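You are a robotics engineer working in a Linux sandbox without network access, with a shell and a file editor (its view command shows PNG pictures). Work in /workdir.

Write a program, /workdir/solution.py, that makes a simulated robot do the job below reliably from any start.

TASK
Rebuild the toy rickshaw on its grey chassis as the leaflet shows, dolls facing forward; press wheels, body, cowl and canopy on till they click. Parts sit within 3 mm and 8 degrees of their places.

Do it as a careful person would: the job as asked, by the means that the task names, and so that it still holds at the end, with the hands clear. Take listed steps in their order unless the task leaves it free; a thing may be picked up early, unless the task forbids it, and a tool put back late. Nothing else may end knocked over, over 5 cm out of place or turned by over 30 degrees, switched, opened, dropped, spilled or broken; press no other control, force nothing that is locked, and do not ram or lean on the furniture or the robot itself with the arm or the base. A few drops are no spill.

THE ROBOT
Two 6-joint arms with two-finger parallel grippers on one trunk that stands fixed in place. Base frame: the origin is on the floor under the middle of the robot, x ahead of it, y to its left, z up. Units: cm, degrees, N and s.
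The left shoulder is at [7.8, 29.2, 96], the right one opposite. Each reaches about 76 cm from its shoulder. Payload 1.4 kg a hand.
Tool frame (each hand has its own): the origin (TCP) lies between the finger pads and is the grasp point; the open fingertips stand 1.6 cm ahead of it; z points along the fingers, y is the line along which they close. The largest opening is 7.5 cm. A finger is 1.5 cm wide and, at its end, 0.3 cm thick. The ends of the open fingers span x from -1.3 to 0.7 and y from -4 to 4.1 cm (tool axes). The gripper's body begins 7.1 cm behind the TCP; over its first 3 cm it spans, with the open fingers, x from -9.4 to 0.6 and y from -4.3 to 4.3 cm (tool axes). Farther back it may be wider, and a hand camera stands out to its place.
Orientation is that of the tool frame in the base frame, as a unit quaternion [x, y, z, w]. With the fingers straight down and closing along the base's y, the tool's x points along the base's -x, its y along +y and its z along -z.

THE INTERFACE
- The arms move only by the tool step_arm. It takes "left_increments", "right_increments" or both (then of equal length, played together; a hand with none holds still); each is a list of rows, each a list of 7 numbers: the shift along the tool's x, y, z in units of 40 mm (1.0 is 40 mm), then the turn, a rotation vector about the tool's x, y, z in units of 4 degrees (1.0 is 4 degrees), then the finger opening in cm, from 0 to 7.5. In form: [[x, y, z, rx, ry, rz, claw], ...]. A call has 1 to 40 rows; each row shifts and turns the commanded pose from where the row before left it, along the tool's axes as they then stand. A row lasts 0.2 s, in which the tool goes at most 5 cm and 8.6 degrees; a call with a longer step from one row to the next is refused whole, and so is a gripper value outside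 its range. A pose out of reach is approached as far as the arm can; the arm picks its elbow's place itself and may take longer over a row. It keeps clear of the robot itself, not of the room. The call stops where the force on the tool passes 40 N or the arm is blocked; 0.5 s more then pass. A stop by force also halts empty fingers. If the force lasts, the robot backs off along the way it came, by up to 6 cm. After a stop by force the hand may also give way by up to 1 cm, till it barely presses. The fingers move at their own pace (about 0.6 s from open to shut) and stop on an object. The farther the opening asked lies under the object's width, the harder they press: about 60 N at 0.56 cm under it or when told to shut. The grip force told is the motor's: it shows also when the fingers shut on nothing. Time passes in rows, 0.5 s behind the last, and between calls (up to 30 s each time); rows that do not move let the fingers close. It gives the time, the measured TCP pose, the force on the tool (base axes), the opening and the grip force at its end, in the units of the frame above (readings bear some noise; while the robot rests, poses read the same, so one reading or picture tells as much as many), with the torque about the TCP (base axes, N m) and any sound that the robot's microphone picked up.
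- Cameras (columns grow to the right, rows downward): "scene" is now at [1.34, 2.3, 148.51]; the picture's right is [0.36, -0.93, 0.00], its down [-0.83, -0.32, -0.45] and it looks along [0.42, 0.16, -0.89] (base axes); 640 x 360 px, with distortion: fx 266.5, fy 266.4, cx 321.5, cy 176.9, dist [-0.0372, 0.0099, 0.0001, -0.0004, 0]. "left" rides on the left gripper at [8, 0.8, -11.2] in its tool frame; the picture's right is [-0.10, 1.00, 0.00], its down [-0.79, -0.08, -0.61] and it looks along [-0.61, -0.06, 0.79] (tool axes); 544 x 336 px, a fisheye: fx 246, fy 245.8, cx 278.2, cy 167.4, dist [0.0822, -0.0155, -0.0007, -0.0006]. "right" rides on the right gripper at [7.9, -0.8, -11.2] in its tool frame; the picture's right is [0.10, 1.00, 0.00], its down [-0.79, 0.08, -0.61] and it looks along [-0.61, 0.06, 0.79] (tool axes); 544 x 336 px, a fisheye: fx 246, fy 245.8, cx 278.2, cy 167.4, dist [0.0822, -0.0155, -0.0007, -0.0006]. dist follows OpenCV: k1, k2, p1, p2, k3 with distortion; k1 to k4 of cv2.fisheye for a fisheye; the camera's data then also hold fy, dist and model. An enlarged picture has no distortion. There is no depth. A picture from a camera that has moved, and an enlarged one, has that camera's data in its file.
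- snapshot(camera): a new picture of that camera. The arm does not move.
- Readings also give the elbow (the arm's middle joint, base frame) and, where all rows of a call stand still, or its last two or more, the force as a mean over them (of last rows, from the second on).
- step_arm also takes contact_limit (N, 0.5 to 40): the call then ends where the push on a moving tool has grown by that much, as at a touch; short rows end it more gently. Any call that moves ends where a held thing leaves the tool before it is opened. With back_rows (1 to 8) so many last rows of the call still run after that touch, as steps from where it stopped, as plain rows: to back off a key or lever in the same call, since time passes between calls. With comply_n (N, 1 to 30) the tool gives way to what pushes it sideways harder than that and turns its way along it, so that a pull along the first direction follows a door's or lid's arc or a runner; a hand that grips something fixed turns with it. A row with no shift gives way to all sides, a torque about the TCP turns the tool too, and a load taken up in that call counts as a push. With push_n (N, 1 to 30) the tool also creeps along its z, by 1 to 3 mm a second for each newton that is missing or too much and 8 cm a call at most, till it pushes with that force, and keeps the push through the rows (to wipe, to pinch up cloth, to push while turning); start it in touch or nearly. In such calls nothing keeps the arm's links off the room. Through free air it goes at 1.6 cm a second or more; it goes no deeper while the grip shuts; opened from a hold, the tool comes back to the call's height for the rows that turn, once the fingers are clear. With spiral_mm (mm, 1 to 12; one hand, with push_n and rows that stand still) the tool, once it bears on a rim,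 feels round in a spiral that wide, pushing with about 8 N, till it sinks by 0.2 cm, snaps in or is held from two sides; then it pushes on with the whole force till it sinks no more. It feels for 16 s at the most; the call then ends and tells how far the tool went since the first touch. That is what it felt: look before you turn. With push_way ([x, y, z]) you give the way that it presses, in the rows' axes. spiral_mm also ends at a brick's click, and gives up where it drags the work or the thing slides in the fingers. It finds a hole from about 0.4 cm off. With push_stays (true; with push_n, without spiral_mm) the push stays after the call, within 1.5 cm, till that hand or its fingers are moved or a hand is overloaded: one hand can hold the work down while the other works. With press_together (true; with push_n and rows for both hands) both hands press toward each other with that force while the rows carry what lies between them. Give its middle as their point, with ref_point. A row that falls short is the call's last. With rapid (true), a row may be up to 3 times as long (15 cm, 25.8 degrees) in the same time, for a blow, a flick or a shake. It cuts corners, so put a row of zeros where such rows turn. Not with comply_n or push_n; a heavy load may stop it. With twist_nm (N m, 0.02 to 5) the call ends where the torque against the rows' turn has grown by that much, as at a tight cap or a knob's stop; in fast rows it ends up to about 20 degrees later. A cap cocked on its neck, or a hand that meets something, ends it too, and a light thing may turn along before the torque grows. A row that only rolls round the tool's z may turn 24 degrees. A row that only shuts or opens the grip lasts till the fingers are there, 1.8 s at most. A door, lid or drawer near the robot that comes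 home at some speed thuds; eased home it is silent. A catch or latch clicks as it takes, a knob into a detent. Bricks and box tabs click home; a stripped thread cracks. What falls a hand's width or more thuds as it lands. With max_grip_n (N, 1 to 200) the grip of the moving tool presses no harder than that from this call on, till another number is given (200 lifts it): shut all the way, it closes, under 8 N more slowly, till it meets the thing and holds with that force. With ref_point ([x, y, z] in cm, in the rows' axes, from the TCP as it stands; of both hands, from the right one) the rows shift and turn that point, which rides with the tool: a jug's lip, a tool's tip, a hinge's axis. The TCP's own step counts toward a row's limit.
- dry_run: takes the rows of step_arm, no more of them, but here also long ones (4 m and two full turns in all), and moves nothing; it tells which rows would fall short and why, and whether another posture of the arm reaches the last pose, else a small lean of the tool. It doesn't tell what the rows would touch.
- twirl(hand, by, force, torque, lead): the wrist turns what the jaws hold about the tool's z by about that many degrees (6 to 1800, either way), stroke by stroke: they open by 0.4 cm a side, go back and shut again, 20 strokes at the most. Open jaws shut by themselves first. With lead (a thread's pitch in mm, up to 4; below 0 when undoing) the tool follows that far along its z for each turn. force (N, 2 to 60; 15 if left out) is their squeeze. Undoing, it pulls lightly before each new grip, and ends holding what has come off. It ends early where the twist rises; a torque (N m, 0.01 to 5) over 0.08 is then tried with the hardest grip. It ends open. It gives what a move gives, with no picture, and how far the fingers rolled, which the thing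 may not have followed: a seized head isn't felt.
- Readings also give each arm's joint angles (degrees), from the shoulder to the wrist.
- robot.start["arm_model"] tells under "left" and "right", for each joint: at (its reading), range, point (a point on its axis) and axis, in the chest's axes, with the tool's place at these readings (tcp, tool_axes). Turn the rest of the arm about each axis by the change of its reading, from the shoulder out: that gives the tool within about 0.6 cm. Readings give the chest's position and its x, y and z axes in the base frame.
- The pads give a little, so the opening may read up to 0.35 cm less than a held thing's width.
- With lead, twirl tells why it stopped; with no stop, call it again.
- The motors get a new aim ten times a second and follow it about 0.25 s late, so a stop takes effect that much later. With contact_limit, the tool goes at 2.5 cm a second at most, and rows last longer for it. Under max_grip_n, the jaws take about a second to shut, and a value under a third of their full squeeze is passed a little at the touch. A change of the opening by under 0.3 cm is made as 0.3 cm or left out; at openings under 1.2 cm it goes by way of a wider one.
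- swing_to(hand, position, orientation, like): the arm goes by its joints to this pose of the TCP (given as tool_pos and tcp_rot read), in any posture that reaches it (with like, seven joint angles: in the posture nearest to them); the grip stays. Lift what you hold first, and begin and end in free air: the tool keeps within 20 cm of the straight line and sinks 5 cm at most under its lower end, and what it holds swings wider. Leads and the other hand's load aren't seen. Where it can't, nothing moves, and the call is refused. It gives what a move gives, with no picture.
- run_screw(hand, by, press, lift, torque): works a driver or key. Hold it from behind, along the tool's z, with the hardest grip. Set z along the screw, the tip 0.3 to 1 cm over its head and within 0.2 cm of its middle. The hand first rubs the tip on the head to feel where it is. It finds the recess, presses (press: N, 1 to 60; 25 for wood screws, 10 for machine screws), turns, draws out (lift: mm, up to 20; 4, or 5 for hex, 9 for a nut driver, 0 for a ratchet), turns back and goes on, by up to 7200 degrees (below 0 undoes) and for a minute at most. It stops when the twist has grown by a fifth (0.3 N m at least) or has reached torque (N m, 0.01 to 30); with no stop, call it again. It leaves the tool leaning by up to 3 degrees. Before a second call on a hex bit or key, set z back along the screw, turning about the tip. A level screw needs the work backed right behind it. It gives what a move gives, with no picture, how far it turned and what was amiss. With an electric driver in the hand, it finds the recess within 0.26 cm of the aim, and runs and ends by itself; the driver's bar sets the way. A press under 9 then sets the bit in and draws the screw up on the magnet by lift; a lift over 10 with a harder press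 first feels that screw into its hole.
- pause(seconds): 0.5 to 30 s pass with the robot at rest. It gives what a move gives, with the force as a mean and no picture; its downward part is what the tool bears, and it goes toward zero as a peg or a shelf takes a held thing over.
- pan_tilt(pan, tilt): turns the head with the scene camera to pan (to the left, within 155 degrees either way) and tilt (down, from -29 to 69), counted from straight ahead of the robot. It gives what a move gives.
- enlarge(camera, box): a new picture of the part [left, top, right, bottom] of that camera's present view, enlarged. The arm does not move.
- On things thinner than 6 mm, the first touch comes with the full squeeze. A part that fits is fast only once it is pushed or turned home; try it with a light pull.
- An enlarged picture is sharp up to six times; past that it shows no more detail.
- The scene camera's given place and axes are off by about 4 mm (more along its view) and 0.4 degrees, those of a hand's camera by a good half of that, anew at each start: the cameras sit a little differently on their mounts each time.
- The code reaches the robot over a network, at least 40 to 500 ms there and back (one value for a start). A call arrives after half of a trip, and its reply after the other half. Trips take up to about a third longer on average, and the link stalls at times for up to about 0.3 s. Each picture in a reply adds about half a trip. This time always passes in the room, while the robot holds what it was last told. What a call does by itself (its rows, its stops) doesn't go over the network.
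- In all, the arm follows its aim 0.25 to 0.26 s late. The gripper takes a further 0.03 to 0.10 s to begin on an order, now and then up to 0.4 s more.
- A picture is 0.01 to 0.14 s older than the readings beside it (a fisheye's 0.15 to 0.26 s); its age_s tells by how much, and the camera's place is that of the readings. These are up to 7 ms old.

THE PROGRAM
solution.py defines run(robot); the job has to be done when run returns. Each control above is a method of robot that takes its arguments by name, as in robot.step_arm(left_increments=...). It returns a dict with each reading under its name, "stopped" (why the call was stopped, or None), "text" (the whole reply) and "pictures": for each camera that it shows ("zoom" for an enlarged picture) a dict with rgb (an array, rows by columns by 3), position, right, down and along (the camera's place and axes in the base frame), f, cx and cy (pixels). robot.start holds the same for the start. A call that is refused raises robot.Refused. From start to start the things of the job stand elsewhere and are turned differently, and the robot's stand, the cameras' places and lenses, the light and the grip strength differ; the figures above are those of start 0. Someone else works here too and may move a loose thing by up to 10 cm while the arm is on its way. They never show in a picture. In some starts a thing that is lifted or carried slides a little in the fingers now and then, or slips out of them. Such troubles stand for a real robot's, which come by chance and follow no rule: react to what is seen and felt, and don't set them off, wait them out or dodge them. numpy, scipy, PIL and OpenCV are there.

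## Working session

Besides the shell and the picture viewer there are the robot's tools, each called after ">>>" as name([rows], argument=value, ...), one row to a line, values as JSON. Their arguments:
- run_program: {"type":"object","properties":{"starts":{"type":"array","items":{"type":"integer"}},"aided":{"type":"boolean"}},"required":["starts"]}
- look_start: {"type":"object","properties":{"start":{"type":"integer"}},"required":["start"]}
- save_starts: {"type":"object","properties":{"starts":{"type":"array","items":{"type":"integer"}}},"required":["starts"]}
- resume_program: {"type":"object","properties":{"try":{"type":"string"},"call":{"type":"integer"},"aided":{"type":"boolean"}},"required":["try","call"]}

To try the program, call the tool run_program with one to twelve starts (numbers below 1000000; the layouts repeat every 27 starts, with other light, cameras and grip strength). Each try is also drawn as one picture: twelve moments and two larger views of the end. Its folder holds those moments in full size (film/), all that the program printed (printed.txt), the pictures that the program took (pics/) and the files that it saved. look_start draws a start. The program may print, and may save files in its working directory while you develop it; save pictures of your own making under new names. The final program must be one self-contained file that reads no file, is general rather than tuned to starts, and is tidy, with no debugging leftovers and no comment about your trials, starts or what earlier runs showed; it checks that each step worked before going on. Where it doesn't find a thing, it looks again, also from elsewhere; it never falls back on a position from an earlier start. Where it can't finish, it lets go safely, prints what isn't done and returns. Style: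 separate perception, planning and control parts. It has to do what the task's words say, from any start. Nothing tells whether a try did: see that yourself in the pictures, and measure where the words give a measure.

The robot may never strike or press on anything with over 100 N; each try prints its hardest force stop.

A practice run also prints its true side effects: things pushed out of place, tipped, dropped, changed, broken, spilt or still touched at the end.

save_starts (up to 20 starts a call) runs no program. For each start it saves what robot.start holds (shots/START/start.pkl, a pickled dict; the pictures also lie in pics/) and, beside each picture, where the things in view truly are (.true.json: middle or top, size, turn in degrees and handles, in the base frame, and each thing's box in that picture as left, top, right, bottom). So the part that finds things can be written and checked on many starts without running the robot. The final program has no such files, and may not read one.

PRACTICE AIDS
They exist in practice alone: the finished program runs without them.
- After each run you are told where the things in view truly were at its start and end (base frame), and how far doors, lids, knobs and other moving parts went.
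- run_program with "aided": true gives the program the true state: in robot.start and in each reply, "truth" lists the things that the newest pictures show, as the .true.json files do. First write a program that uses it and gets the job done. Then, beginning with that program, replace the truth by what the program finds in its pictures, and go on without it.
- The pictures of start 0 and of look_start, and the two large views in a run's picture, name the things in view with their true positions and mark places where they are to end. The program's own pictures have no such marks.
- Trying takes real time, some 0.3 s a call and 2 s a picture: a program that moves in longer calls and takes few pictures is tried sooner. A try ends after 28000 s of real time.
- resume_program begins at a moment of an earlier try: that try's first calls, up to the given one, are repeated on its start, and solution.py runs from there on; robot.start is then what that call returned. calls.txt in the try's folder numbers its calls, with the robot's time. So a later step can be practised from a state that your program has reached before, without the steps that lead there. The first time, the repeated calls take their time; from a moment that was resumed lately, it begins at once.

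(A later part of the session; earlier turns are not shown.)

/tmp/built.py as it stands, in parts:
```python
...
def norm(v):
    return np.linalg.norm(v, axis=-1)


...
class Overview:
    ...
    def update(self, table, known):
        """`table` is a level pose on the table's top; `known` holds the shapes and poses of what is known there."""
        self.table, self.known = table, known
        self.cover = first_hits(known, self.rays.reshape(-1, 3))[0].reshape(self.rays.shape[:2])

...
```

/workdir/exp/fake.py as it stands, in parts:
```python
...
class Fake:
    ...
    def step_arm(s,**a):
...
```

```bash
cd /workdir && cat src/job.py src/parts.py
```

```text
from collections import Counter
import cv2
import numpy as np
from geo import *
from scout import *

DECK = 1.2
BODY_AT, COWL_AT, CANOPY_AT = shift(3.52, 0, DECK), shift(12.01, 0, DECK), shift(6.33, 0, DECK + 2.7)
WHEELS_AT = [shift(x, side * y, 0.7) @ turn("x", -90 * side)
             for x, y in ((2.82, 2.56), (14.73, 0.42)) for side in (1, -1)]
BODY_VIA = np.array([shift(0, y, z) @ turn("x", roll)
                     for y, z, roll in ((0.3, 1.5, 0), (0.3, 1.25, 7), (-0.15, 1.25, 7), (-0.3, 0.98, 0))])
MOUNTS = dict(  # each part's seat, in the leaflet's order
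    body=Seat("chassis", BODY_AT, (1.35, 0.8), clicks=True, via=BODY_VIA),
    cowl=Seat("chassis", COWL_AT, (0.8,), clicks=True),
    seat=Seat("chassis", shift(8.89, 0, DECK), (0.73,)),
    bench=Seat("chassis", BODY_AT @ shift(-1.24, 0, 0.9), (2.3, 0.6), lead=0.2),
    handlebar=Seat("chassis", COWL_AT @ shift(-0.9, 0, 2.68), (0.98,)),
    driver=Seat("seat", shift(z=1.99), (0.8,), lead=0.25, fall=0.15),
    passenger=Seat("bench", shift(z=1.3), (0.8,), lead=0.3, fall=0.15),
    canopy=Seat("chassis", CANOPY_AT, (2.3, 0.39), clicks=True, lead=-0.25, flank=(-3.2, 0, 4), top=(-2, 0, 5.61)),
    suitcase=Seat("chassis", CANOPY_AT @ shift(-1.75, 0, 5.61), (0.8,), fall=0.2))
SNAP_FORCE = 25  # N that it may take to press a part on
UNSTEADY = "handlebar", "driver", "passenger"  # the parts that a jolt may move
BAR_ENDS = np.array([(0, y, 1.51) for y in (-1.45, 1.45)])
BAR_LEANINGS = np.array([  # how the handlebar can hang in its hole
    turn("z", azimuth) @ shift(-0.2, 0, 0.021 * tilt - 1) @ turn("y", tilt) @ shift(z=0.9) @ turn("z", spin - azimuth)
    for tilt in (12, 25, 38) for azimuth in range(0, 360, 45) for spin in (-30, 0, 30)])
PARTS = dict(chassis=CHASSIS, body=BODY, cowl=COWL, seat=SEAT, bench=BENCH, handlebar=HANDLEBAR, driver=DRIVER,
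             passenger=PASSENGER, canopy=CANOPY, suitcase=SUITCASE)
SETBACKS = Trouble, ValueError, IndexError, cv2.error  # also what a picture or a plan with nothing in it may raise


class Job:
    """Builds the rickshaw in the leaflet's order."""

    def __init__(self, robot):
        self.rig = rig = Rig(robot)
        self.eyes = Eyes(rig)
        self.worker = Worker(rig, self.eyes)
        self.parts = {name: Thing(rig, name, shape) for name, shape in PARTS.items()}
        self.wheels = [Thing(rig, "wheel", WHEEL) for _ in WHEELS_AT]
        self.chassis = self.parts["chassis"]
        self.scout = Scout(rig, self.eyes, self.worker)
        self.stationed = False
        self.pieces = {}  # the parts that have clicked on the chassis, with their poses on it
        self.seated = {}  # the parts that were last brought to their seats, and whether they were then seen to sit well

    def steps_left(self, possible=True):
        """What is still to do, in its order: a label, a method and its arguments.
        It is not possible to mount what the canopy covers, nor a wheel on a laden vehicle."""
        covered = list(MOUNTS)[:list(MOUNTS).index("canopy")] if possible and self.is_mounted("canopy") else []
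        steps = [("look around", self.look_around)] if self.rig.site is None else []
        for n, at in enumerate([] if covered or possible and self.chassis.members[1:] else WHEELS_AT):
            if all(norm((at - local)[:3, 3]) > 0.1 for local in self.pieces.values()):
                steps.append((f"mount wheel {n + 1}", self.mount_wheel, at))
        if not self.is_standing():
            steps.append(("stand the chassis on its wheels", self.station))
        for name in MOUNTS:
            if self.is_askew(name):
                steps.append((f"straighten the {name}", self.straighten, self.parts[name]))
            elif not (self.is_mounted(name) or name in covered):
                steps.append((f"mount the {name}", self.mount, name))
        return steps

    def is_standing(self):
        return self.stationed and not self.chassis.holder and self.chassis.pose[2, 2] > 0.95

    def seat_of(self, name):
        return MOUNTS[name]._replace(carrier=self.parts[MOUNTS[name].carrier])

    def is_mounted(self, name):
        thing, seat = self.parts[name], self.seat_of(name)
        degrees = 7 if self.seated.get(thing) and name != "handlebar" else 5.5
        return thing in self.pieces if seat.clicks else seat.holds(thing, degrees)

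    def is_askew(self, name):
        return name == "handlebar" and self.seat_of(name).bears(self.parts[name]) and not self.is_mounted(name)

    def run(self):
        tries, smooth = Counter(), True
        while self.steps_left() or not smooth:
            label = next((label for label, *_ in self.steps_left()), "look the rickshaw over")
            tries[label] += 1
            if tries[label] > 7:
                break
            smooth = self.attempt(label, smooth, tries[label])
        self.finish()

    def attempt(self, label, smooth, count):
        """Does the next step, after a new look if the last one went wrong; tells whether this one went well."""
        try:
            if self.rig.pops and self.pieces and self.chassis.found:
                self.recount()
            if not smooth and self.rig.site is not None:
                thorough, self.rig.disturbed = self.rig.disturbed or count in (3, 5), False
                self.review()
                self.scout.search(thorough)
                self.stationed &= count != 4 or norm((self.chassis.middle - self.rig.site[:3, 3])[:2]) < 6
            for _, action, *arguments in self.steps_left()[:1]:
                action(*arguments)
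            self.rig.cramps = 0
            return True
        except SETBACKS as trouble:
            print(f"Trying to {label}: {trouble}")
            return False

    def finish(self):
        """Puts down what is still held, takes the hands away and tells how things stand."""
        left, worker = [label for label, *_ in self.steps_left(possible=False)], self.worker
        for action in (worker.set_aside, worker.let_down, None):
            for hand in self.rig.hands:
                try:
                    if action is None:
                        worker.go(hand, worker.parking(hand))
                    elif hand.load:
                        action(hand.load)
                except SETBACKS as trouble:
                    print(f"Clearing the {hand.side} hand: {trouble}")
        print("Not done: " + ", ".join(left) if left else "The rickshaw is built.")

    def look_around(self):
        for hand in self.rig.hands:
            self.eyes.know_fingers(hand)
        self.scout.survey()
        self.choose_site()

    def choose_site(self):
        """Ranks the places for the vehicle, also by how many parts can be brought there without a new grasp."""
        places, costs = sites(self.rig, self.chassis)
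        if not len(places):
            raise Trouble("there is no free place on the table")
        for name, (carrier, local, *_) in MOUNTS.items():
            thing = self.parts[name]
            if thing.found and thing.parent is self.rig.table and carrier == "chassis":
                spins = turn("z", np.arange(0, 360, 360 / thing.shape.alike))
                seats = places @ shift(-7.5, 0, 1.05) @ local @ spins[:, None]
                costs = costs + carrying_costs(self.rig, thing, seats).min(0)
        order = np.argsort(costs)[:60]
        self.rig.site = places[order[0]]
        return places[order], costs[order]

    def station(self):
        """Stands the vehicle on its wheels where both hands reach it."""
        places, costs = self.choose_site()
        rest = min((rest for rest, _ in self.chassis.shape.rests), key=lambda rest: -rest[2, 2])
        if not self.worker.lay(self.chassis, [(places @ rest, 2 * (costs - costs[0]))]):
            raise Trouble("the chassis can't be stood on its wheels")
        self.rig.site, self.stationed = pose(self.chassis.middle * [1, 1, 0] + self.rig.level * UP), True

    def merge(self, thing, seat):
        """A part that has clicked on is from now on a piece of the chassis."""
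        self.pieces[thing], self.chassis.shape = seat.local, self.chassis.shape.joined([(thing.shape, seat.local)])
        self.rig.things.remove(thing)

    def recount(self):
        """Looks from some sides whether all pieces are still on the chassis; one that is not is a loose part again."""
        rig, eyes, chassis, sums = self.rig, self.eyes, self.chassis, np.zeros((len(self.pieces), 2))
        rolls, play = turn("x", np.arange(-12, 13, 6)), spread(0.5, 3, pose(chassis.shape.middle))
        for hand in [hand for hand in rig.hands if hand is not chassis.holder] * 2:
            picture = self.scout.peer(hand, chassis) and hand.picture(chassis.middle, 10)
            views = [(hand, picture)]
            if picture and (eyes.take_in(picture, hand, chassis) or eyes.find_moved(views, chassis, rolls, play)):
                sums += [eyes.rate(picture, hand, piece.shape, chassis.pose @ at) for piece, at in self.pieces.items()]
        rig.pops, ratings = 0, (sums[:, 0] + 2) / (sums[:, 1] + 2)
        if ratings.min() < 0.5:
            piece = list(self.pieces)[ratings.argmin()]
            piece.place(chassis, self.pieces.pop(piece), spread(2, 20))
            piece.attach(rig.table)
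            piece.found = False
            rig.things.append(piece)
            chassis.shape = CHASSIS.joined((other.shape, at) for other, at in self.pieces.items())
            raise Trouble(f"the {piece.name} has come off")

    def mount_wheel(self, local):
        rig, worker, chassis = self.rig, self.worker, self.chassis
        seat = Seat(chassis, local, (0.8,), True, 0.4 * (abs(local[1, 3]) < 1))
        loose = [wheel for wheel in self.wheels if wheel in rig.things]
        wheel = min(loose, key=lambda wheel: (not wheel.holder, not wheel.found, norm(wheel.middle - rig.site[:3, 3])))
        presser = rig.other(chassis.holder) if chassis.holder else rig.hands[
            distances_out(rig, np.array([wheel.middle for wheel in loose])).sum(1).argmin()]
        holder = rig.other(presser)
        for _ in range(3):
            worker.fetch(chassis, lambda hand, grasps: holding_costs(grasps, local) + (0 if hand is holder else np.inf))
            worker.fetch(wheel, lambda hand, grasps: pressing_costs(grasps) + (0 if hand is presser else np.inf))
            if chassis.holder:
                break
        else:
            raise Trouble("the chassis and a wheel can't be held at once")
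        options = []
        for spin in turn("z", np.arange(0, 360, 30) - heading(inv(wheel.local)[:3, 1])):
            holding, pressing = inv(local @ spin) @ inv(chassis.local), inv(wheel.local)
            gap = gap_between(hand_spheres(pressing, presser.width + 0.8), hand_spheres(holding, holder.width))
            clear = chassis.shape.gap(inv(local @ spin), hand_spheres(pressing, presser.width + TIGHT)) > -0.03
            sides = (holder, holding, holder.width), (presser, shift(z=1) @ pressing, presser.width)
            found = clear and gap > 0.4 and meeting(rig, *sides, 45, 4, SNAP_FORCE)
            if found:
                cost = found[0] + penalty(gap, 1.2, 0.4) + 3 * (local @ spin @ pressing)[0, 1] ** 2
                options.append((cost, spin, found[1] @ holding))
        if not options:
            wheel.failures.append((presser, inv(wheel.local)))
            worker.set_aside(wheel)
            raise Trouble("the hands can't meet")
        _, spin, holding = min(options, key=lambda option: option[0])
        seat = seat._replace(local=local @ spin)
        worker.go(holder, holding, still=3)
        worker.may_have_slid(chassis)
        worker.check_hold(chassis)
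        pops = rig.pops
        worker.insert(wheel, seat)
        rig.pops = pops
        self.merge(wheel, seat)

    def mount(self, name):
        worker, thing, seat = self.worker, self.parts[name], self.seat_of(name)
        for part in self.chassis.members[1:]:
            if part is not thing and self.seat_of(part.name).clicks:
                worker.set_aside(part)
        seats = [seat._replace(local=seat.local @ turn("z", spin)) for spin in (0, 180)[:thing.shape.alike]]
        if thing.shape.round and thing.found and not thing.holder:
            self.scout.face(thing)
        hand = worker.fetch(thing,
                            lambda who, grasps: np.min([mounting_costs(who, thing, grasps, s) for s in seats], 0))
        self.seated.pop(thing, None)
        seat = min(seats, key=lambda seat: mounting_costs(hand, thing, present_grasp(thing), seat)[0])
        worker.go(hand, seat.above(seat.depths[0] + 2.5) @ inv(thing.local), still=1)
        self.post_watcher(thing, seat)
        self.seated[thing] = False
        if seat.top is None:
            worker.insert(thing, seat)
        else:
            worker.drop_in(thing, seat)
            self.check_seat(self.parts["handlebar"], [self.rig.other(hand)])
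            worker.press_on(hand, thing, seat)
        if seat.clicks:
            self.merge(thing, seat)
        else:
            thing.loosen(spread(0.1, 2, pose(thing.shape.middle)))
            self.rig.belief.tell(seat.carrier, thing, seat.local, (0.04, 0.04, 0.02), (0.7, 0.7, 60))
        if len(self.chassis.members) > 1:
            self.check_seat(self.parts["handlebar"] if seat.clicks else thing, self.rig.hands)

    def straighten(self, thing):
        """Turns a part straight in its seat; if no finger gets at it, it is mounted anew."""
        hands, seat = self.rig.hands, self.seat_of(thing.name)
        if self.worker.straighten(thing, seat, BAR_ENDS, lambda: self.verify(thing, self.views_of(thing, hands), True)):
            self.check_seat(thing, hands)
        elif self.is_mounted("canopy"):
            raise Trouble(f"the {thing.name} can't be reached")
        else:
            self.mount(thing.name)

    def post_watcher(self, thing, seat):
        """Has the free hand look at the seat of a held part, and measures both."""
        hand, depths = thing.holder, seat.depths
        tools = seat.pose @ pose(np.outer([0, depths[0] + 1.6], UP)) @ inv(thing.local)
        points = apply(seat.above(depths[-1]), thing.shape.corners[::1 + len(thing.shape.corners) // 16])
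        screens = [(hand.tool.shape, shift(z=depths[-1]) @ tools[0]),
                   *((part.shape, part.pose) for part in self.chassis.members)]
        self.worker.watch(hand, tools, apply(seat.pose, 0.8 * UP), points, screens)
        self.worker.may_have_slid(thing)
        self.worker.check_hold(thing)
        hands = self.rig.other(hand), hand
        if not any(self.eyes.measure(who, self.chassis.members, self.chassis.middle, 10)[0] for who in hands):
            self.chassis.found = False
            raise Trouble("the chassis is not where it was")

    def views_of(self, thing, hands):
        """The pictures that some hands take of a part's seat, as far as the vehicle is not missed in them."""
        views = [(hand, hand.picture(*self.seat_of(thing.name).in_sight(thing))) for hand in hands]
        return [(hand, picture) for hand, picture in views
                if self.eyes.take_in(picture, hand, self.chassis) is not False]

    def verify(self, part, views, spins):
        """Whether a loose part is at its seat; None if the views don't show it."""
        part.loosen(spread(0.02, (0.5, 0.5, 7 if spins else 1)))
        seen = self.eyes.verify(views, part, spread(0.3, (5, 5, 35 if spins else 5), pose(part.shape.middle)))
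        part.found &= seen is not False
        return seen

    def check_seat(self, thing, roamers):
        """Sees whether a loose part sits as it should, and whether the unsteady ones have kept their places.
        If that part or the handlebar is hidden, some hands may roam to see it."""
        bar, views = self.parts["handlebar"], self.views_of(thing, self.rig.hands)
        parts = [thing, *(part for part in self.chassis.members if part.name in UNSTEADY and part is not thing)]
        seen = {part: self.verify(part, views, part in (thing, bar) and part.name in UNSTEADY) for part in parts}
        for part in parts:
            for hand in [hand for hand in roamers if hand.load is None and part in (thing, bar)] * 2:
                if seen[part] is None and self.scout.peer(hand, part):
                    seen[part] = self.verify(part, self.views_of(part, [hand]), part is bar)
        self.seated[thing] = self.is_mounted(thing.name)
        for part in parts:
            if not (self.is_mounted(part.name) or self.is_askew(part.name)):
                raise Trouble(f"the {part.name} does not sit right")

    def review(self):
        """Looks from other sides whether parts that went missing at their seats sit or lean in them after all."""
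        for name in MOUNTS if self.is_standing() and self.chassis.found else ():
            thing, seat = self.parts[name], self.seat_of(name)
            if thing.found or thing not in self.seated or seat.clicks or not seat.carrier.found:
                continue
            thing.place(seat.carrier, seat.local, spread(0.04, (0.7, 0.7, 5)))
            thing.found = True
            views = self.views_of(thing, [hand for hand in self.rig.hands if self.scout.peer(hand, thing)])
            thing.found = bool(self.verify(thing, views, name in UNSTEADY))
            if name == "handlebar" and views and not (self.is_mounted(name) or self.is_askew(name)):
                thing.place(seat.carrier, seat.local, spread(0.04, 0.7))
                thing.found = self.eyes.find_moved(views, thing, BAR_LEANINGS, spread(0.12, (7, 7, 12)))


def holding_costs(grasps, wheel_at):
    """How well grasps of the chassis suit the pressing on of a wheel."""
    tools, costs = grasps.pose, np.full(len(grasps.pose), np.inf)
    fit = np.flatnonzero((np.abs(tools[:, 2, 2]) > 0.8) & (np.abs(tools[:, 1, 1]) > 0.95))
    spheres = hand_spheres(tools[fit], grasps.width[fit])
    gaps = np.min([WHEEL.gap(wheel_at @ shift(z=height), spheres) for height in (0, 1, 2, 3)], 0)
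    axle = apply(inv(tools[fit]), wheel_at[:3, 3])
    costs[fit] = (penalty(gaps, 0.8, 0.25) + 2 * penalty(-norm(axle - UP), -2, -4.5) + 2 * (axle[:, 0] < 0)
                  + 12 * (1 - np.abs(tools[fit, 2, 2])))
    return costs


def pressing_costs(grasps):
    """How well grasps of a wheel suit pressing it on: from the spokes' side, with the fingers short of its back."""
    clear = lowest(hand_spheres(grasps.pose, grasps.width)) > 0.02
    return np.where(clear & (lean(grasps.pose) < 50), (lean(grasps.pose) / 22) ** 2, np.inf)


def carrying_costs(rig, thing, seats):
    """What it costs, beyond the cheapest grasp, to bring a thing straight from where it lies to each seat."""
    grasps, totals, least = grasps_of(thing.shape), [], np.inf
    for hand in rig.hands:
        costs = visit_costs(hand, thing.shape, grasps, thing.pose[None])[0] + grasps.cost
        best = np.argsort(costs)[:40]
        tools = seats[..., None, :, :] @ grasps.pose[best]
        totals.append((costs[best] + reach_cost(hand, tools, shift(z=3) @ tools, tools @ shift(z=-3.5))).min(-1))
        least = min(least, costs.min())
    return np.minimum(np.min(totals, 0) - least, Ways.PUT) if np.isfinite(least) else np.zeros(seats.shape[:-2])


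def mounting_costs(hand, thing, grasps, seat):
    """How well grasps suit bringing a part down on its seat."""
    tools = seat.pose @ grasps.pose
    costs = reach_cost(hand, tools, shift(z=seat.depths[0] + 1.6) @ tools, tools @ shift(z=-3.5))
    fair_lean = 45 if not seat.clicks else 25 if seat.top else 12
    costs = np.where(lean(tools) < 80, costs + (lean(tools) / fair_lean) ** 2, np.inf)
    if seat.top is not None:
        astride = (grasps.width > 5) & (np.abs(grasps.pose[:, 1, 1]) > 0.95) & (lean(tools) < 45)
        later = (seat.pose @ pose(point, grasps.pose[:, :3, :3]) @ shift(*-FINGERTIP)
                 for point in (seat.flank, seat.top + 3 * UP))
        costs = np.where(astride, costs + reach_cost(hand, *later), np.inf)
    return Room(hand, [thing], alone=True).crowding(costs, tools, grasps.width)
import functools
from shapes import *


def peg(x, y, low, top, colour):
    return lathe([(0.29, low), (0.29, top - 0.15), (0.18, top)], colour, (x, y, 0), sides=12)


def stub(x, inner, outer):
    return lathe([(0.25, inner), (0.25, outer - 0.12), (0.16, outer)], "steel", (x, 0, 0.7), "y", 12, 0.3)


def bevelled(x, y, z, colour, bevel=0.15):
    """A key that narrows at its top."""
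    return Solid([*box(x, y, (z[0], z[1] - bevel), colour).points,
                  *box((x[0] + bevel, x[1] - bevel), y - bevel, z, colour).points], colour)


def arch(x, z, inner, outer, y, colour):
    angles = np.radians(np.linspace(25, 155, 7))
    return [slab([(x + r * np.cos(a), z + r * np.sin(a)) for a in pair for r in (inner, outer)], y, colour)
            for pair in zip(angles, angles[1:])]


def dome(radius, low, colour, at, axis="z", rings=7, sides=20, trust=1.0):
    """The part of a ball that lies more than `low` beyond its middle."""
    angles = np.linspace(np.arcsin(low / radius), 1.53, rings)
    return lathe(zip(radius * np.cos(angles), radius * np.sin(angles)), colour, at, axis, sides, trust)


HEAD = (0, 0, 3.235)


def doll(colour):
    return Shape([lathe([(0.86, 0), (0.89, 0.3), (0.89, 1.8), (0.67, 2.3), (0.3, 2.55)], colour, sides=24),
                  dome(0.825, -0.8, "skin", HEAD, rings=12), dome(0.85, 0.41, "hair", HEAD, rings=5),
                  dome(0.845, -0.16, "hair", HEAD, "x").moved(turn("z", 180)),
                  *mirrored(dome(0.107, -0.09, "hair", (0.72, 0.28, 3.3), "x", 4, 6, 0.5))],
                 across(1.2, 1.78, 0), round_=True)


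def across(height, width, cost):
    """Pinches from all sides of something round."""
    return [((0, 0, height), (np.cos(a), np.sin(a), 0), width, cost) for a in np.radians(range(0, 180, 30))]


CHASSIS = Shape([
    box((0, 12.9), 2.5, (0, 1.2), "grey", 0.03), box((12.9, 15.5), 0.365, (0.02, 1.2), "black"),
    box((-0.28, 0), 2.38, (0.28, 0.81), "black"), bevelled((8.5, 9.27), 0.84, (1.2, 1.93), "grey"),
    *mirrored(stub(2.82, 2.5, 3.3), stub(14.73, 0.365, 1.19), *(peg(x, 1.3, 1.2, 2, "grey") for x in (3.52, 12.01)))],
    [((x, 0, 0.6), "y", 5.0, abs(x - 7.5) / 4) for x in (1.0, 4.8, 6.0, 7.2, 8.6, 10.2, 11.6)])
WHEEL = Shape([lathe([(1.55, 0), (1.7, 0.22), (1.7, 0.87), (1.55, 1.02)], "black", sides=32),
               lathe([(1.1, 0.9), (1.1, 1.025)], "hub", sides=24, trust=0.5),
               lathe([(0.3, -0.005), (0.3, 0.1)], "hole", sides=12, trust=0.7)],
              across(0.55, 3.4, 0), alike=0, round_=True)
BODY = Shape([
    box(3.5, 2.5, (0, 0.9), "black"), box((-3.5, -3.14), 2.5, (0.9, 3.2), "black"),
    box((3.15, 3.5), 2.5, (0.9, 2.4), "black"), box((-3.76, -3.5), 2.76, (2.45, 2.7), "black"),
    box((-0.09, 0.21), 0.8, (0.9, 1.5), "black"), box((-3.53, -3.5), 1.02, (1.04, 1.79), "yellow"),
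    *mirrored(slab([(-3.5, 0.9), (-3.5, 3.2), (0.81, 3.2), (1.41, 2.0), (1.41, 0.9)], (2.14, 2.5), "black"),
              slab([(1.41, 0.9), (1.41, 1.37), (3.15, 2.4), (3.5, 2.4), (3.5, 0.9)], (2.14, 2.5), "black"),
              box((-3.5, 0.6), (2.5, 2.76), (2.45, 2.7), "black"),
              *arch(-0.7, -0.485, 2.02, 2.24, (2.5, 3.71), "black"),
              box((-3.56, -3.5), (1.4, 2.25), (1.15, 2.0), "red"))],
    [((-0.3, 0, 2.57), "y", 5.52, 0), ((2.7, 0, 0.9), "y", 5.0, 2), ((3.325, 0, 1.8), "x", 0.35, 3),
     ((-3.2, 1.9, 1.6), "z", 3.2, 4), ((-3.2, -1.9, 1.6), "z", 3.2, 4)])
COWL = Shape([
    box((-1.5, 0.9), 2.5, (0, 2.68), "black"), lathe([(0.29, 2.66), (0.29, 2.685)], "hole", (-0.9, 0, 0), sides=12),
    *mirrored(lathe([(0.425, 0.9), (0.34, 1.03), (0.13, 1.09)], "lamp", (0, 2.01, 1.975), "x", 12)),
    slab([(0.9, 1.48), (0.9, 1.77), (2.53, 1.87), (3.72, 1.57), (4.19, 1.18)], 1.59, "orange")],
    [((-0.2, 0, 1.6), "y", 5.0, 0), ((-0.3, 0, 2.3), "x", 2.4, 2),
     *(((-0.3, y, 1.34), "z", 2.68, 2) for y in (-1.7, 0, 1.7))])
SEAT = Shape([box(1.2, 1.49, (0, 1.99), "brown", 0.08), box((-1.49, -1.11), 1.49, (0.92, 3.2), "brown", 0.12),
              peg(0, 0, 1.99, 2.79, "brown")],
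             [((-0.1, 0, 1.4), "y", 2.98, 0), ((-0.15, 0, 1.5), "x", 2.69, 1), ((-1.3, 0, 2.7), "x", 0.38, 3)])
BENCH = Shape([box((-1.83, 1.06), 2.05, (0, 1.3), "red", 0.16), box((-1.83, -1.12), 2.05, (1.27, 4.03), "red", 0.22),
               peg(0, 0, 1.3, 2.09, "red")],
              [((-1.475, 0, 3.2), "y", 4.1, 0), ((-0.4, 0, 0.65), "y", 4.1, 0.5), ((-1.475, 0, 3.2), "x", 0.71, 0.5),
               ((0, 1.3, 0.65), "z", 1.3, 2), ((0, -1.3, 0.65), "z", 1.3, 2)])
HANDLEBAR = Shape(
    [lathe([(0.15, -0.9), (0.245, -0.77), (0.245, 0)], "steel", sides=12, trust=0.5),
     lathe([(0.495, 0), (0.495, 1.21)], "lead"), lathe([(0.317, -1.8), (0.317, 1.8)], "lead", (0, 0, 1.51), "y")],
    [*(((x, 0, 1.5), "y", 3.4, 0.5 + 5 * abs(x)) for x in (-0.15, 0, 0.15)), ((0, 0, 1.5), "x", 0.62, 1.5),
     ((0, 0, 0.65), "x", 0.98, 0), ((0, 0, 0.55), "y", 0.98, 1.5), ((0, 0, 0.45), "z", 2.7, 3),
     *(((0, y, 1.5), "z", 0.62, abs(y)) for y in (-1.5, -1.15, 1.15, 1.5))], alike=2)
DRIVER, PASSENGER = doll("green"), doll("pink")
QUARTER = np.radians(np.linspace(0, 90, 6))


def roof_rib(x, low, top):
    return [(x, side * y, z) for side in (-1, 1)
            for y, z in [(2.85, low), *zip(1.98 + 0.87 * np.cos(QUARTER), top - 0.69 + 0.69 * np.sin(QUARTER))]]


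def screen_frame(low, top, y):
    return slab([(6.63 - 0.095 * z - back, z) for z in (low, top) for back in (0, 0.54)], y, "orange")


CANOPY = Shape([
    Solid([*(p for a in QUARTER for p in roof_rib(-5.05 - 1.59 * np.cos(a), 4, 4.42 + 1.19 * np.sin(a))),
           *roof_rib(-2.55, 4, 5.61)], "orange"),
    Solid([*roof_rib(-2.55, 4.86, 5.61), *roof_rib(4.9, 4.86, 5.61), *roof_rib(6.17, 4.75, 5.42)], "orange"),
    box((-6.64, -6.35), 2.6, (0, 4), "orange"), box((-6.66, -6.64), 1.4, (2.17, 3.57), "lead"),
    slab([(6.35 - 0.107 * z - back, z) for z in (0.67, 4.52) for back in (0, 0.05)], 2.13, "clear", trust=0),
    screen_frame(0, 0.67, 2.13), screen_frame(4.52, 5, 2.13), bevelled((-2.65, -0.85), 0.4, (5.61, 6.4), "orange"),
    *mirrored(box((-6.64, -2.55), (2.6, 2.85), (0, 4), "orange"), screen_frame(0, 5, (2.13, 2.5)))],
    [((-1.0, 0, 4.85), "y", 5.65, 1.5), ((-3.2, 0, 4.0), "y", 5.65, 0), ((2.5, 0, 4.85), "y", 5.65, 3.6),
     ((-1.75, 0, 6.0), "x", 1.8, 2.5), ((-1.75, 0, 6.0), "y", 0.8, 2.5),
     *(((-4.3, y, 2.8), "z", 5.61, 3) for y in (-1.7, 1.7))])
SUITCASE = Shape([box(1.9, 1.3, (0, 1.59), "blue", 0.1), box((1.24, 1.58), 1.315, (0.06, 1.62), "strap"),
                  box((-1.58, -1.24), 1.315, (0.06, 1.62), "strap")],
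                 [*(((0, 0, z), axis, width, cost) for axis, width in (("y", 2.6), ("x", 3.8))
                    for z, cost in ((0.85, 0), (1.38, 4))),
                  ((0, 0, 0.795), "z", 1.59, 1)], alike=2)
BLOCK = Shape([box(0.9, 0.9, (0, 1.2), "wood")], alike=4)
PAGE = shift(z=0.2) @ turn("y", 30)
LEAFLET = Shape([slab([(0, 0), (19.3, 0), (15.1, 26.5), (0, 0.2)], 21, "paper")], spacing=1.0, lines=drawn(
    -1, *(apply(PAGE, [(0, -20, z), (0, 20, z)]) for z in (-0.16, 0.72, 9.56, 18.32, 27.12)),
    *(apply(PAGE, [(0, y, 1), (0, y, 27)]) for y in (-20.24, -10.16, 0, 10.16, 20.24))),
    prints=[(colour, apply(PAGE, [(0, y, z) for y, z in spots])) for colour, spots in (
        ("blue", [(5.1, 5.4), (-3.9, 7.9), (-13.3, 4.5), (1.1, 8.6)]),
        ("orange", [(15.6, 6.4), (-5.8, 6.8), (-1.9, 6), (-7.6, 3), (-11.3, 4.5), (-16, 4.5), (-19, 4.6),
                    (14.7, 13.7)]),
        ("black", [(16.3, 14.3), (-13.5, 23.3), (-2.5, 3.6), (8.7, 20.2), (3.8, 23.4), (-8.8, 21.8)]))])
TRAY_FLOOR = 0.4
TRAY = Shape([
    box(15.4, 10.9, (0, TRAY_FLOOR), "clear", trust=0), *mirrored(box(15.5, (10.6, 11), (0, 1.55), "table")),
    box((15.1, 15.5), 11, (0, 1.55), "table"), box((-15.5, -15.1), 11, (0, 1.55), "table")],
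    alike=2, spacing=1.0, lines=drawn(1, *([(-14, y, 1.5), (14, y, 1.5)] for y in (-10.8, 10.8)),
                                      *([(x, -9.5, 1.5), (x, 9.5, 1.5)] for x in (-15.3, 15.3))))

BASE_PLATE = Shape([box((-20, 18), 38, (78, 86.5), "black", trust=0)])
UNSEEN = Shape([box((20, 120), 100, (0, 12), "black", trust=0), box((52, 120), 100, (0, 30), "black", trust=0),
                *mirrored(box((0, 120), (58, 100), (0, 80), "black", trust=0))])
WALL = Shape([box((0, 60), 150, (0, 80), "black", trust=0)])
MAST = Shape([box((-12, 0), 4, (86, 150), "black", trust=0)])

FINGER_SECTIONS = [  # z; then x and the inner and outer y of the front edge; then those of the back edge
    (1.52, 0.5, 0, 0.05, -0.25, 0.05, 0.1), (1.3, 0.65, 0, 0.25, -0.54, 0, 0.27), (0, 0.68, 0, 0.44, -1.7, 0, 0.49),
    (-1.5, 0.66, 0, 0.73, -3.06, 0.08, 0.76), (-3, 0.67, 0.16, 1.34, -4.39, 0.17, 1.41),
    (-4.5, 0.66, 0.21, 1.97, -6.18, 0.32, 1.66), (-6.2, 0.66, 0.43, 2.58, -9.14, 0.3, 1.5)]


@functools.lru_cache(maxsize=64)
def gripper(width):
    """The hand at an opening, in the tool frame."""
    rings = [[(xf, width / 2 + a, z), (xf, width / 2 + b, z), (xb, width / 2 + c, z), (xb, width / 2 + d, z)]
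             for z, xf, a, b, xb, c, d in FINGER_SECTIONS]
    pieces = [Solid(a + b, "finger", trust=float(a[0][2] > -2)) for a, b in zip(rings, rings[1:])]
    return Shape([*mirrored(*pieces), box((-9.4, 0.7), 5.5, (-10, -6.2), "finger", trust=0)], spacing=0.3)
```

```bash
cd /workdir && cat > /tmp/cyc.py <<'EOF'
import numpy as np
from scipy.spatial.transform import Rotation as Ro
MODE='@MODE@'; SEED=@SEED@
def run(robot):
    rnd=np.random.default_rng(SEED); S=dict(robot.start); R=Ro.from_quat(S['right_tcp_rot']).as_matrix(); home=np.array(S['right_tool_pos'])
    side=R[:,1]*[1,1,0]; side/=np.linalg.norm(side); fwd=np.cross(side,[0,0,1])
    def step(d=(0,0,0),w=0,n=1,**k):
        r=robot.step_arm(right_increments=[[*(R.T@np.array(d)/4/n),0,0,0,w]]*n,**k); S.update(r); return r
    def state():
        T={t['name']:t for t in (lambda x:x['things'] if isinstance(x,dict) else x)(robot.enlarge(camera='right',box=[228,200,328,300])['truth'])}
        h,c=T.get('handlebar'),T.get('front cowl')
        if not h: return None
        return np.round(np.array(h['centre'])-c['centre'],1),round((h['yaw']-c['yaw']+90)%180-90),h['tilt'],np.array(c['centre']),np.array(h['centre'])
    last=first=state(); print(last,R.round(2).tolist()); out=[]; d=np.zeros(3); follow=np.zeros(3)
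    for i in range(70):
        F=np.array(S['right_contact_force']); p=np.array(S['right_tool_pos'])-home; w0=S['right_width']; g=S['right_gripper_force']
        if MODE=='plain': step(w=4.38)
        if MODE=='soft':
            step(w=w0+.1); step(w=S['right_width']+.3); step(w=4.38)
        if MODE=='low':
            step(w=0,max_grip_n=4); g=S['right_gripper_force']; step(w=4.38,max_grip_n=200)
        s=state()
        if s is None or abs(s[0][2]-last[0][2])>.25 or s[2]>10:
            print(' '.join(out)); print('EJECTED',i,'F',F,'p',p.round(2),w0,g,s); return
        out.append(f'{s[1]}'); last=s
        new=fwd*((s[3]-first[3])@fwd); step(new-follow-d,4.38); follow=new
        step(w=0)
        d=np.r_[rnd.normal(0,.09,2),rnd.normal(0,.05)]; step(d+[0,0,-.4]); step([0,0,.4])
    print(' '.join(out)); print('none',p.round(2),g)
EOF
sed 's/@MODE@/plain/; s/@SEED@/2/' /tmp/cyc.py > solution.py; cat src/rig.py
```

```text
import itertools
import numpy as np
from geo import *
from kin import *
from belief import *
from parts import *
from plan import moved, GROUND

USUAL_TABLE_HEIGHT = 74.0  # only a first guess; the table is measured
ROW_UNITS = np.repeat([4, np.radians(4)], 3)


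class Trouble(Exception):
    """A step did not go as it should."""


class Thing(Frame):
    """Something with a shape that lies on the table, sits on another thing or is in a hand."""

    def __init__(self, rig, name, shape):
        super().__init__(rig.belief, None, np.eye(4), 0, 0)
        self.rig, self.name, self.shape = rig, name, shape
        self.found, self.sure, self.failures = False, True, []
        rig.things.append(self)

    @property
    def middle(self):
        return apply(self.pose, self.shape.middle)

    @property
    def surface(self):
        """A few points on it."""
        return apply(self.pose, self.shape.skin[::8, :3])

    @property
    def holder(self):
        """The hand that carries it, if any."""
        if isinstance(self.parent, Thing):
            return self.parent.holder
        return next((hand for hand in self.rig.hands if hand.tool is self.parent), None)

    @property
    def members(self):
        """The thing and all that sits on it."""
        return [self, *(m for thing in self.rig.things if thing.parent is self and thing.found for m in thing.members)]

    def upright_frame(self):
        """A frame at its middle with the room's axes, in its own frame."""
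        return inv(self.pose) @ pose(self.middle)

    def play(self, cm, degrees):
        """The covariance of a slide by about so much, between the pads or on what it stands on."""
        if isinstance(self.parent, Wrist):
            return spread((cm, cm / 5, cm), (degrees / 4, degrees, degrees / 4), inv(self.local))
        return spread((cm, cm, cm / 4), (degrees / 4, degrees / 4, degrees), self.upright_frame())

    def free_spin(self):
        """The turn of a round thing about its axis that lines its x-z plane up with how it lies or is held."""
        if not self.shape.round or not (self.holder or abs(self.pose[2, 2]) < 0.7):
            return np.eye(4)
        return turn("z", heading(self.local[1]) - 90 if self.holder else heading(self.pose[2]))

    def misses(self, hand, grasps):
        """What it costs that grasps like these have failed before."""
        return sum((4.0 * (angle_between(grasps, failed) < 20) * (norm((grasps - failed)[:, :3, 3]) < 1.2)
                    for who, failed in self.failures if who is hand), np.zeros(len(grasps)))


class Hand:
    """One arm with its gripper and camera. Poses given to it are true poses, as far as the belief knows them."""

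    def __init__(self, rig, side):
        self.rig, self.side, start = rig, side, rig.reply
        self.chain, self.lens = Chain(start, side), Picture(start["pictures"][side])
        self.tool = Wrist(rig.belief, self.chain, *self.reading())
        self.mount = inv(self.tool.read) @ self.lens.pose
        self.camera = Frame(rig.belief, self.tool, self.mount, 0.25, 0.3)
        self.aim, self.claw, self.gripped = self.tool.read, min(7.5, self.width), 0.0
        self.tool.shape = gripper(round(self.width, 2))

    def reading(self):
        reply = self.rig.reply
        read = pose(reply[self.side + "_tool_pos"], Rotation.from_quat(reply[self.side + "_tcp_rot"]).as_matrix())
        return read, np.array(reply[self.side + "_joint angles"])[JOINTS]

    @property
    def width(self):
        return self.rig.reply[self.side + "_width"]

    @property
    def force(self):
        return np.array(self.rig.reply[self.side + "_contact_force"])

    @property
    def joints(self):
        """The true joint angles."""
        return self.tool.true_joints

    @property
    def load(self):
        return next((thing for thing in self.rig.things if thing.parent is self.tool), None)

    def load_spheres(self):
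        if self.load is None:
            return None
        return np.vstack([moved(inv(self.tool.pose) @ member.pose, member.shape.skin) for member in self.load.members])

    def solve(self, goal):
        """The true joint angles of a pose, and how far the motors are from their ends there."""
        joints = self.chain.inverse(goal)
        return joints, self.chain.leeway(joints - np.degrees(self.tool.errors[:6]))

    def steps(self, poses, cm=4.0, degrees=8.0):
        """Steps that lead through poses by no more than so much each."""
        way = [self.tool.read, *map(self.tool.as_read, poses)]
        marks = np.cumsum([0] + [max(norm((b - a)[:3, 3]) / cm, angle_between(a, b) / degrees, 1e-6)
                                 for a, b in zip(way, way[1:])])
        stops = np.interp(np.linspace(0, marks[-1], int(np.ceil(marks[-1])) + 1), marks, np.arange(len(way)))
        legs = np.minimum(stops.astype(int), len(way) - 2)
        way = [blend(way[leg], way[leg + 1], stop - leg) for leg, stop in zip(legs, stops)]
        return [pose_twist(inv(a) @ b) for a, b in zip(way, way[1:])]

    def steps_to_aim(self, aim, cm=1.0):
        """Steps that bring the commanded pose to `aim`, wherever the tool is."""
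        count = int(max(norm((aim - self.aim)[:3, 3]) / cm, angle_between(aim, self.aim) / 6)) + 1
        way = [blend(self.aim, aim, s) for s in np.linspace(0, 1, count + 1)]
        return [pose_twist(inv(a) @ b) for a, b in zip(way, way[1:])]

    def move(self, *poses, cm=4.0, degrees=8.0, still=0, **options):
        return self.rig.drive({self: self.steps(poses, cm, degrees)}, still, **options)

    def miss(self, goal):
        return apart(goal, self.tool.pose)

    def creep(self, goal, within, tries=4):
        """Moves up to a pose till the readings say that the tool is there; tells whether nothing was in the way."""
        free = self.force
        for _ in range(tries):
            if self.miss(goal) < within:
                break
            slack = inv(self.tool.read) @ self.aim
            stopped = self.move(goal, cm=1, degrees=4, still=2, contact_limit=8)
            if stopped or abs(self.force - free)[2] > 3.2 or norm(self.force - free) > 7:
                self.rig.drive({self: self.steps_to_aim(self.tool.read @ slack)})
                return False
        return self.miss(goal) < 0.3

    def grip(self, width):
        self.claw = min(width, 7.5)
        self.rig.drive({self: []}, 1)

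    def rest(self):
        """Waits till the arm is still; stretched out, it swings on after a move."""
        for _ in range(5):
            before = self.tool.read
            self.rig.call("pause", seconds=0.5)
            if apart(before, self.tool.read) < 0.05:
                break

    def picture(self, point=None, radius=None):
        """A picture taken at rest: the whole view, or what lies within `radius` of a point, enlarged."""
        if self.joints[2] < 48:
            self.rest()
        if point is None:
            return Picture(self.rig.call("snapshot", camera=self.side)["pictures"][self.side])
        local = apply(inv(self.camera.pose), point)
        half = np.clip(1.05 * self.lens.focal[0] * np.arctan(radius / norm(local)), 45, 167)
        middle = np.clip(self.lens.pixels(local), half, self.lens.size - half)
        box = [int(v) for v in (*(middle - half), *(middle + half))]
        return Picture(self.rig.call("enlarge", camera=self.side, box=box)["pictures"]["zoom"])


class Rig:
    """The robot, and what is believed about it and the things."""

    def __init__(self, robot):
        self.robot, self.reply, self.belief, self.things = robot, robot.start, Belief(), []
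        self.hands = [Hand(self, side) for side in ("left", "right")]
        self.table = Frame(self.belief, None, shift(z=USUAL_TABLE_HEIGHT), (0, 0, 1.5), 0)
        self.ground = np.minimum(GROUND[..., 0] - 32, 52 - np.abs(GROUND[..., 1]))
        self.site, self.disturbed, self.fences = None, False, [(UNSEEN, self.table.pose)]
        self.clicks = self.pops = 0  # how often parts were heard to go on and to come off
        self.cramps = 0  # how often the robot has lately found its arms too near each other

    def other(self, hand):
        return self.hands[hand is self.hands[0]]

    @property
    def level(self):
        return self.table.pose[2, 3]

    @property
    def berth(self):
        """How far the arms keep apart where they can."""
        return min(5.5 + self.cramps, 8.5)

    @property
    def scenery(self):
        free = [thing for thing in self.things if thing.found and not isinstance(thing.parent, Thing)]
        return [*(member for thing in free for member in thing.members), *(hand.tool for hand in self.hands)]

    def call(self, control, ways=(), **arguments):
        """Uses a control and takes in its readings; `ways` are the hands with the poses that they are to pass."""
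        try:
            reply = getattr(self.robot, control)(**arguments)
        except self.robot.Refused as refusal:
            raise Trouble(f"{control} was refused: {refusal}")
        cramped = ("meet the other arm" in reply["text"]
                   or any(not np.any(span) for key, span in reply.items() if "allow a turn" in key))
        stopped = reply.get("stopped") or cramped or "out of reach" in reply["text"]
        self.reply = {**self.reply, **reply, "stopped": stopped}
        self.cramps += cramped
        heard = str(reply.get("heard"))
        self.clicks += "snap" in heard or "click" in heard
        self.pops += "pop" in heard
        for hand in self.hands if "left_tool_pos" in reply else ():
            hand.tool.moved_to(*hand.reading(), () if stopped else dict(ways).get(hand, ()))
            hand.tool.shape = gripper(round(hand.width, 2))
        return self.reply

    def drive(self, moves, still=0, **options):
        """Plays the steps of one hand or of both together, then some still rows. Tells why it stopped, if it did."""
        count, stopped = max(map(len, moves.values())) + still, None
        moves = {hand: np.vstack([*steps, np.zeros((count - len(steps), 6))]) for hand, steps in moves.items()}
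        for start in range(0, count, 40):
            rows, shifts = {}, {}
            for hand, steps in moves.items():
                steps = steps[start:start + 40]
                rows[hand.side + "_increments"] = [[*row, float(hand.claw)] for row in (steps / ROW_UNITS).tolist()]
                shifts[hand] = np.array(list(itertools.accumulate(map(twist_pose, steps), np.matmul)))
            ways = [(hand, hand.tool.read @ shifts[hand]) for hand in moves]
            stopped = self.call("step_arm", ways, **rows, **options)["stopped"]
            for hand in moves:
                hand.aim = hand.tool.read if stopped else hand.aim @ shifts[hand][-1]
            self._mind_loads(moves, stopped)
            if stopped:
                break
        return stopped

    def _mind_loads(self, moving, stopped):
        """Notes what has slipped out of a hand."""
        for hand in self.hands:
            thing = hand.load
            left = hand in moving and len(moving) == 1 and "left the tool" in str(stopped)
            if thing and hand.claw == 0 and (left or hand.width < max(hand.gripped - 0.9, hand.gripped / 2)):
                thing.attach(self.table)
                thing.found = False
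                raise Trouble(f"the {thing.name} slipped out of the {hand.side} hand")
```

>>> resume_program(try="048_start69", call=614, aided=true)

```text
start 69: the program ran to its end; ended at 1043 s after 279 calls; force stops 0; side effects: auto bar is still touched; picture: runs/052_start69/film.png
truly, at the start (base frame, cm): rickshaw chassis middle [49.6, 18.3, 75.0], turned -14.0 degrees; rear bench middle [60.6, 44.4, 76.4], turned -81.0 degrees; passenger doll middle [61.8, 36.5, 76.4], turned -81.0 degrees; driver seat middle [47.6, -3.0, 76.0], turned -92.0 degrees; driver doll middle [60.6, -10.5, 76.4], turned 57.0 degrees; handlebar middle [44.9, -20.7, 75.7], turned -61.0 degrees; toy suitcase middle [50.4, -21.5, 75.2], turned -119.0 degrees; rickshaw wheel middle [49.0, 54.2, 74.9], turned -81.0 degrees; rickshaw wheel middle [50.1, 47.3, 74.9], turned -81.0 degrees; rickshaw wheel middle [51.1, 40.4, 74.9], turned -81.0 degrees; rickshaw wheel middle [52.2, 33.5, 74.9], turned -81.0 degrees; rear body middle [59.2, 53.9, 76.0], turned -81.0 degrees; front cowl middle [57.7, -4.6, 75.7], turned -92.0 degrees; rickshaw canopy middle [57.1, -20.4, 77.6], turned 88.0 degrees; cream parts tray middle [56.3, 44.7, 74.7], turned -81.0 degrees; white parts tray middle [52.5, -14.3, 74.8], turned -92.0 degrees
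truly, at the end (base frame, cm): rickshaw chassis middle [43.7, 9.1, 76.0], turned -165.0 degrees; rear bench middle [49.1, 10.6, 79.1], turned -165.0 degrees; passenger doll middle [61.8, 36.5, 76.4], turned -81.0 degrees; driver seat middle [42.7, 8.8, 77.8], turned -164.0 degrees; driver doll middle [60.6, -10.5, 76.4], turned 57.0 degrees; handlebar middle [40.3, 8.3, 79.4], turned 96.0 degrees; toy suitcase middle [50.4, -21.5, 75.2], turned -119.0 degrees; rickshaw wheel middle [36.7, 8.2, 75.7], turned 15.0 degrees; rickshaw wheel middle [37.2, 6.3, 75.7], turned 15.0 degrees; rickshaw wheel middle [47.5, 13.3, 75.7], turned 15.0 degrees; rickshaw wheel middle [49.1, 7.3, 75.7], turned 15.0 degrees; rear body middle [47.8, 10.1, 77.8], turned -165.0 degrees; front cowl middle [38.4, 7.7, 77.6], turned -166.0 degrees; rickshaw canopy middle [57.1, -20.4, 77.6], turned 88.0 degrees; white parts tray middle [52.5, -14.3, 74.8], turned -92.0 degrees; cream parts tray middle [56.3, 44.7, 74.7], turned -81.0 degrees
(array([2.1, 0.1, 1.9]), 0, 1, array([39.2, 10.2, 77.6]), array([41.3, 10.3, 79.5])) [[-0.9, -0.03, 0.43], [-0.03, 1.0, -0.0], [-0.43, -0.02, -0.9]]
0 1 0 0 0 -14 -15 -13 -13 -14 -14 -15 -15 -16 -16 -16 -4 -1 16 17 18 18 18 18 21 22 22 25 25 26 82 82 81 81 81 82 81 76 81 81 81 82 82 82 81 85
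EJECTED 46 F [-1.3 -0.2  0.3] p [-0.07 -0.06  0.09] 0.84 56.5 (array([1.9, 0.6, 1.8]), 82, 11, array([38.4,  7.7, 77.6]), array([40.3,  8.3, 79.4]))
```

```bash
cd /workdir && ls runs/052_start69 runs/052_start69/pics | head -30; sed -n 610,650p runs/052_start69/calls.txt | cut -c1-200; cat exp/pc.py
```

```text
runs/052_start69:
calls.txt
film
film.png
pics
printed.txt
solution.py

runs/052_start69/pics:
668_zoom.json
668_zoom.png
670_zoom.json
670_zoom.png
676_zoom.json
676_zoom.png
682_zoom.json
682_zoom.png
688_zoom.json
688_zoom.png
694_zoom.json
694_zoom.png
700_zoom.json
700_zoom.png
706_zoom.json
706_zoom.png
712_zoom.json
712_zoom.png
718_zoom.json
718_zoom.png
725_zoom.json
610 821.6 s step_arm
611 822.4 s step_arm
612 823.2 s step_arm
613 824.0 s step_arm
614 824.8 s step_arm
615 824.9 s enlarge
616 826.0 s step_arm
617 826.0 s enlarge
618 826.9 s step_arm
619 827.9 s step_arm
620 828.7 s step_arm
621 829.5 s step_arm
622 830.5 s step_arm
623 830.6 s enlarge
624 831.5 s step_arm
625 832.5 s step_arm
626 833.2 s step_arm
627 834.0 s step_arm
628 835.0 s step_arm
629 835.1 s enlarge
630 836.0 s step_arm
631 837.0 s step_arm
632 837.8 s step_arm
633 838.6 s step_arm
634 839.4 s step_arm
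635 839.5 s enlarge
636 840.4 s step_arm
637 841.9 s step_arm
638 842.7 s step_arm
639 843.5 s step_arm
640 844.5 s step_arm
641 844.6 s enlarge
642 845.4 s step_arm
643 846.9 s step_arm
644 847.7 s step_arm
645 848.5 s step_arm
646 849.5 s step_arm
647 849.6 s enlarge
648 850.5 s step_arm
649 851.5 s step_arm
650 852.3 s step_arm
"""pc.py RUN_START cols width call... (a-b[/step] = all pictures in a range) -> /tmp/a.png ; works for runs without harness"""
import sys,glob,cv2,numpy as np
run='/workdir/runs/'+sys.argv[1].replace('_','_start'); cols,w=int(sys.argv[2]),int(sys.argv[3])
L=[l.split() for l in open(run+'/calls.txt')]; calls=[(int(l[0]),l[1]) for l in L if l[3] in('enlarge','snapshot')]
fs=sorted((f for f in glob.glob(f'{run}/pics/*.png') if '/000_' not in f),key=lambda f:int(f.split('/')[-1].split('_')[0]))
F={c:(f,t) for (c,t),f in zip(calls[::-1],fs[::-1])}; want=[]
for a in sys.argv[4:]:
    if '-' in a:
        r,_,st=a.partition('/'); lo,hi=map(int,r.split('-')); want+=sorted(c for c in F if lo<=c<=hi)[::int(st or 1)]
    else: want.append(int(a))
ims=[]
for c in want:
    im=cv2.imread(F[c][0]); im=(255*(im/255.)**.75).astype(np.uint8)[::-1,::-1]; k=w/max(im.shape[:2]); im=cv2.resize(im,None,fx=k,fy=k,interpolation=cv2.INTER_AREA); im=np.pad(im,((0,w-im.shape[0]),(0,w-im.shape[1]),(0,0)))
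    cv2.putText(im,f'{c} {float(F[c][1]):.0f}s',(2,13),0,.45,(0,0,255),1); ims.append(im)
ims+=[ims[0]*0]*(-len(ims)%cols); cv2.imwrite('/tmp/a.png',np.vstack([np.hstack(ims[i:i+cols]) for i in range(0,len(ims),cols)])); print(len(want),len(F),len(fs))
```

```bash
cd /workdir && python - <<'EOF'
import glob,cv2,numpy as np
fs=sorted(glob.glob('runs/052_start69/pics/*_zoom.png'),key=lambda f:int(f.split('/')[-1].split('_')[0]))
ims=[]
for i in [0,1,4,5,6,7,15,16,17,18,19,20,29,30,31,32]:
    im=cv2.imread(fs[i]); im=(255*(im/255.)**.75).astype(np.uint8)[::-1,::-1]; im=cv2.resize(im,(230,230),interpolation=cv2.INTER_AREA); cv2.putText(im,str(i-1),(2,13),0,.5,(0,0,255),1); ims.append(im)
cv2.imwrite('/tmp/a.png',np.vstack([np.hstack(ims[i:i+4]) for i in range(0,16,4)]))
EOF
```

```text
(no output)
```

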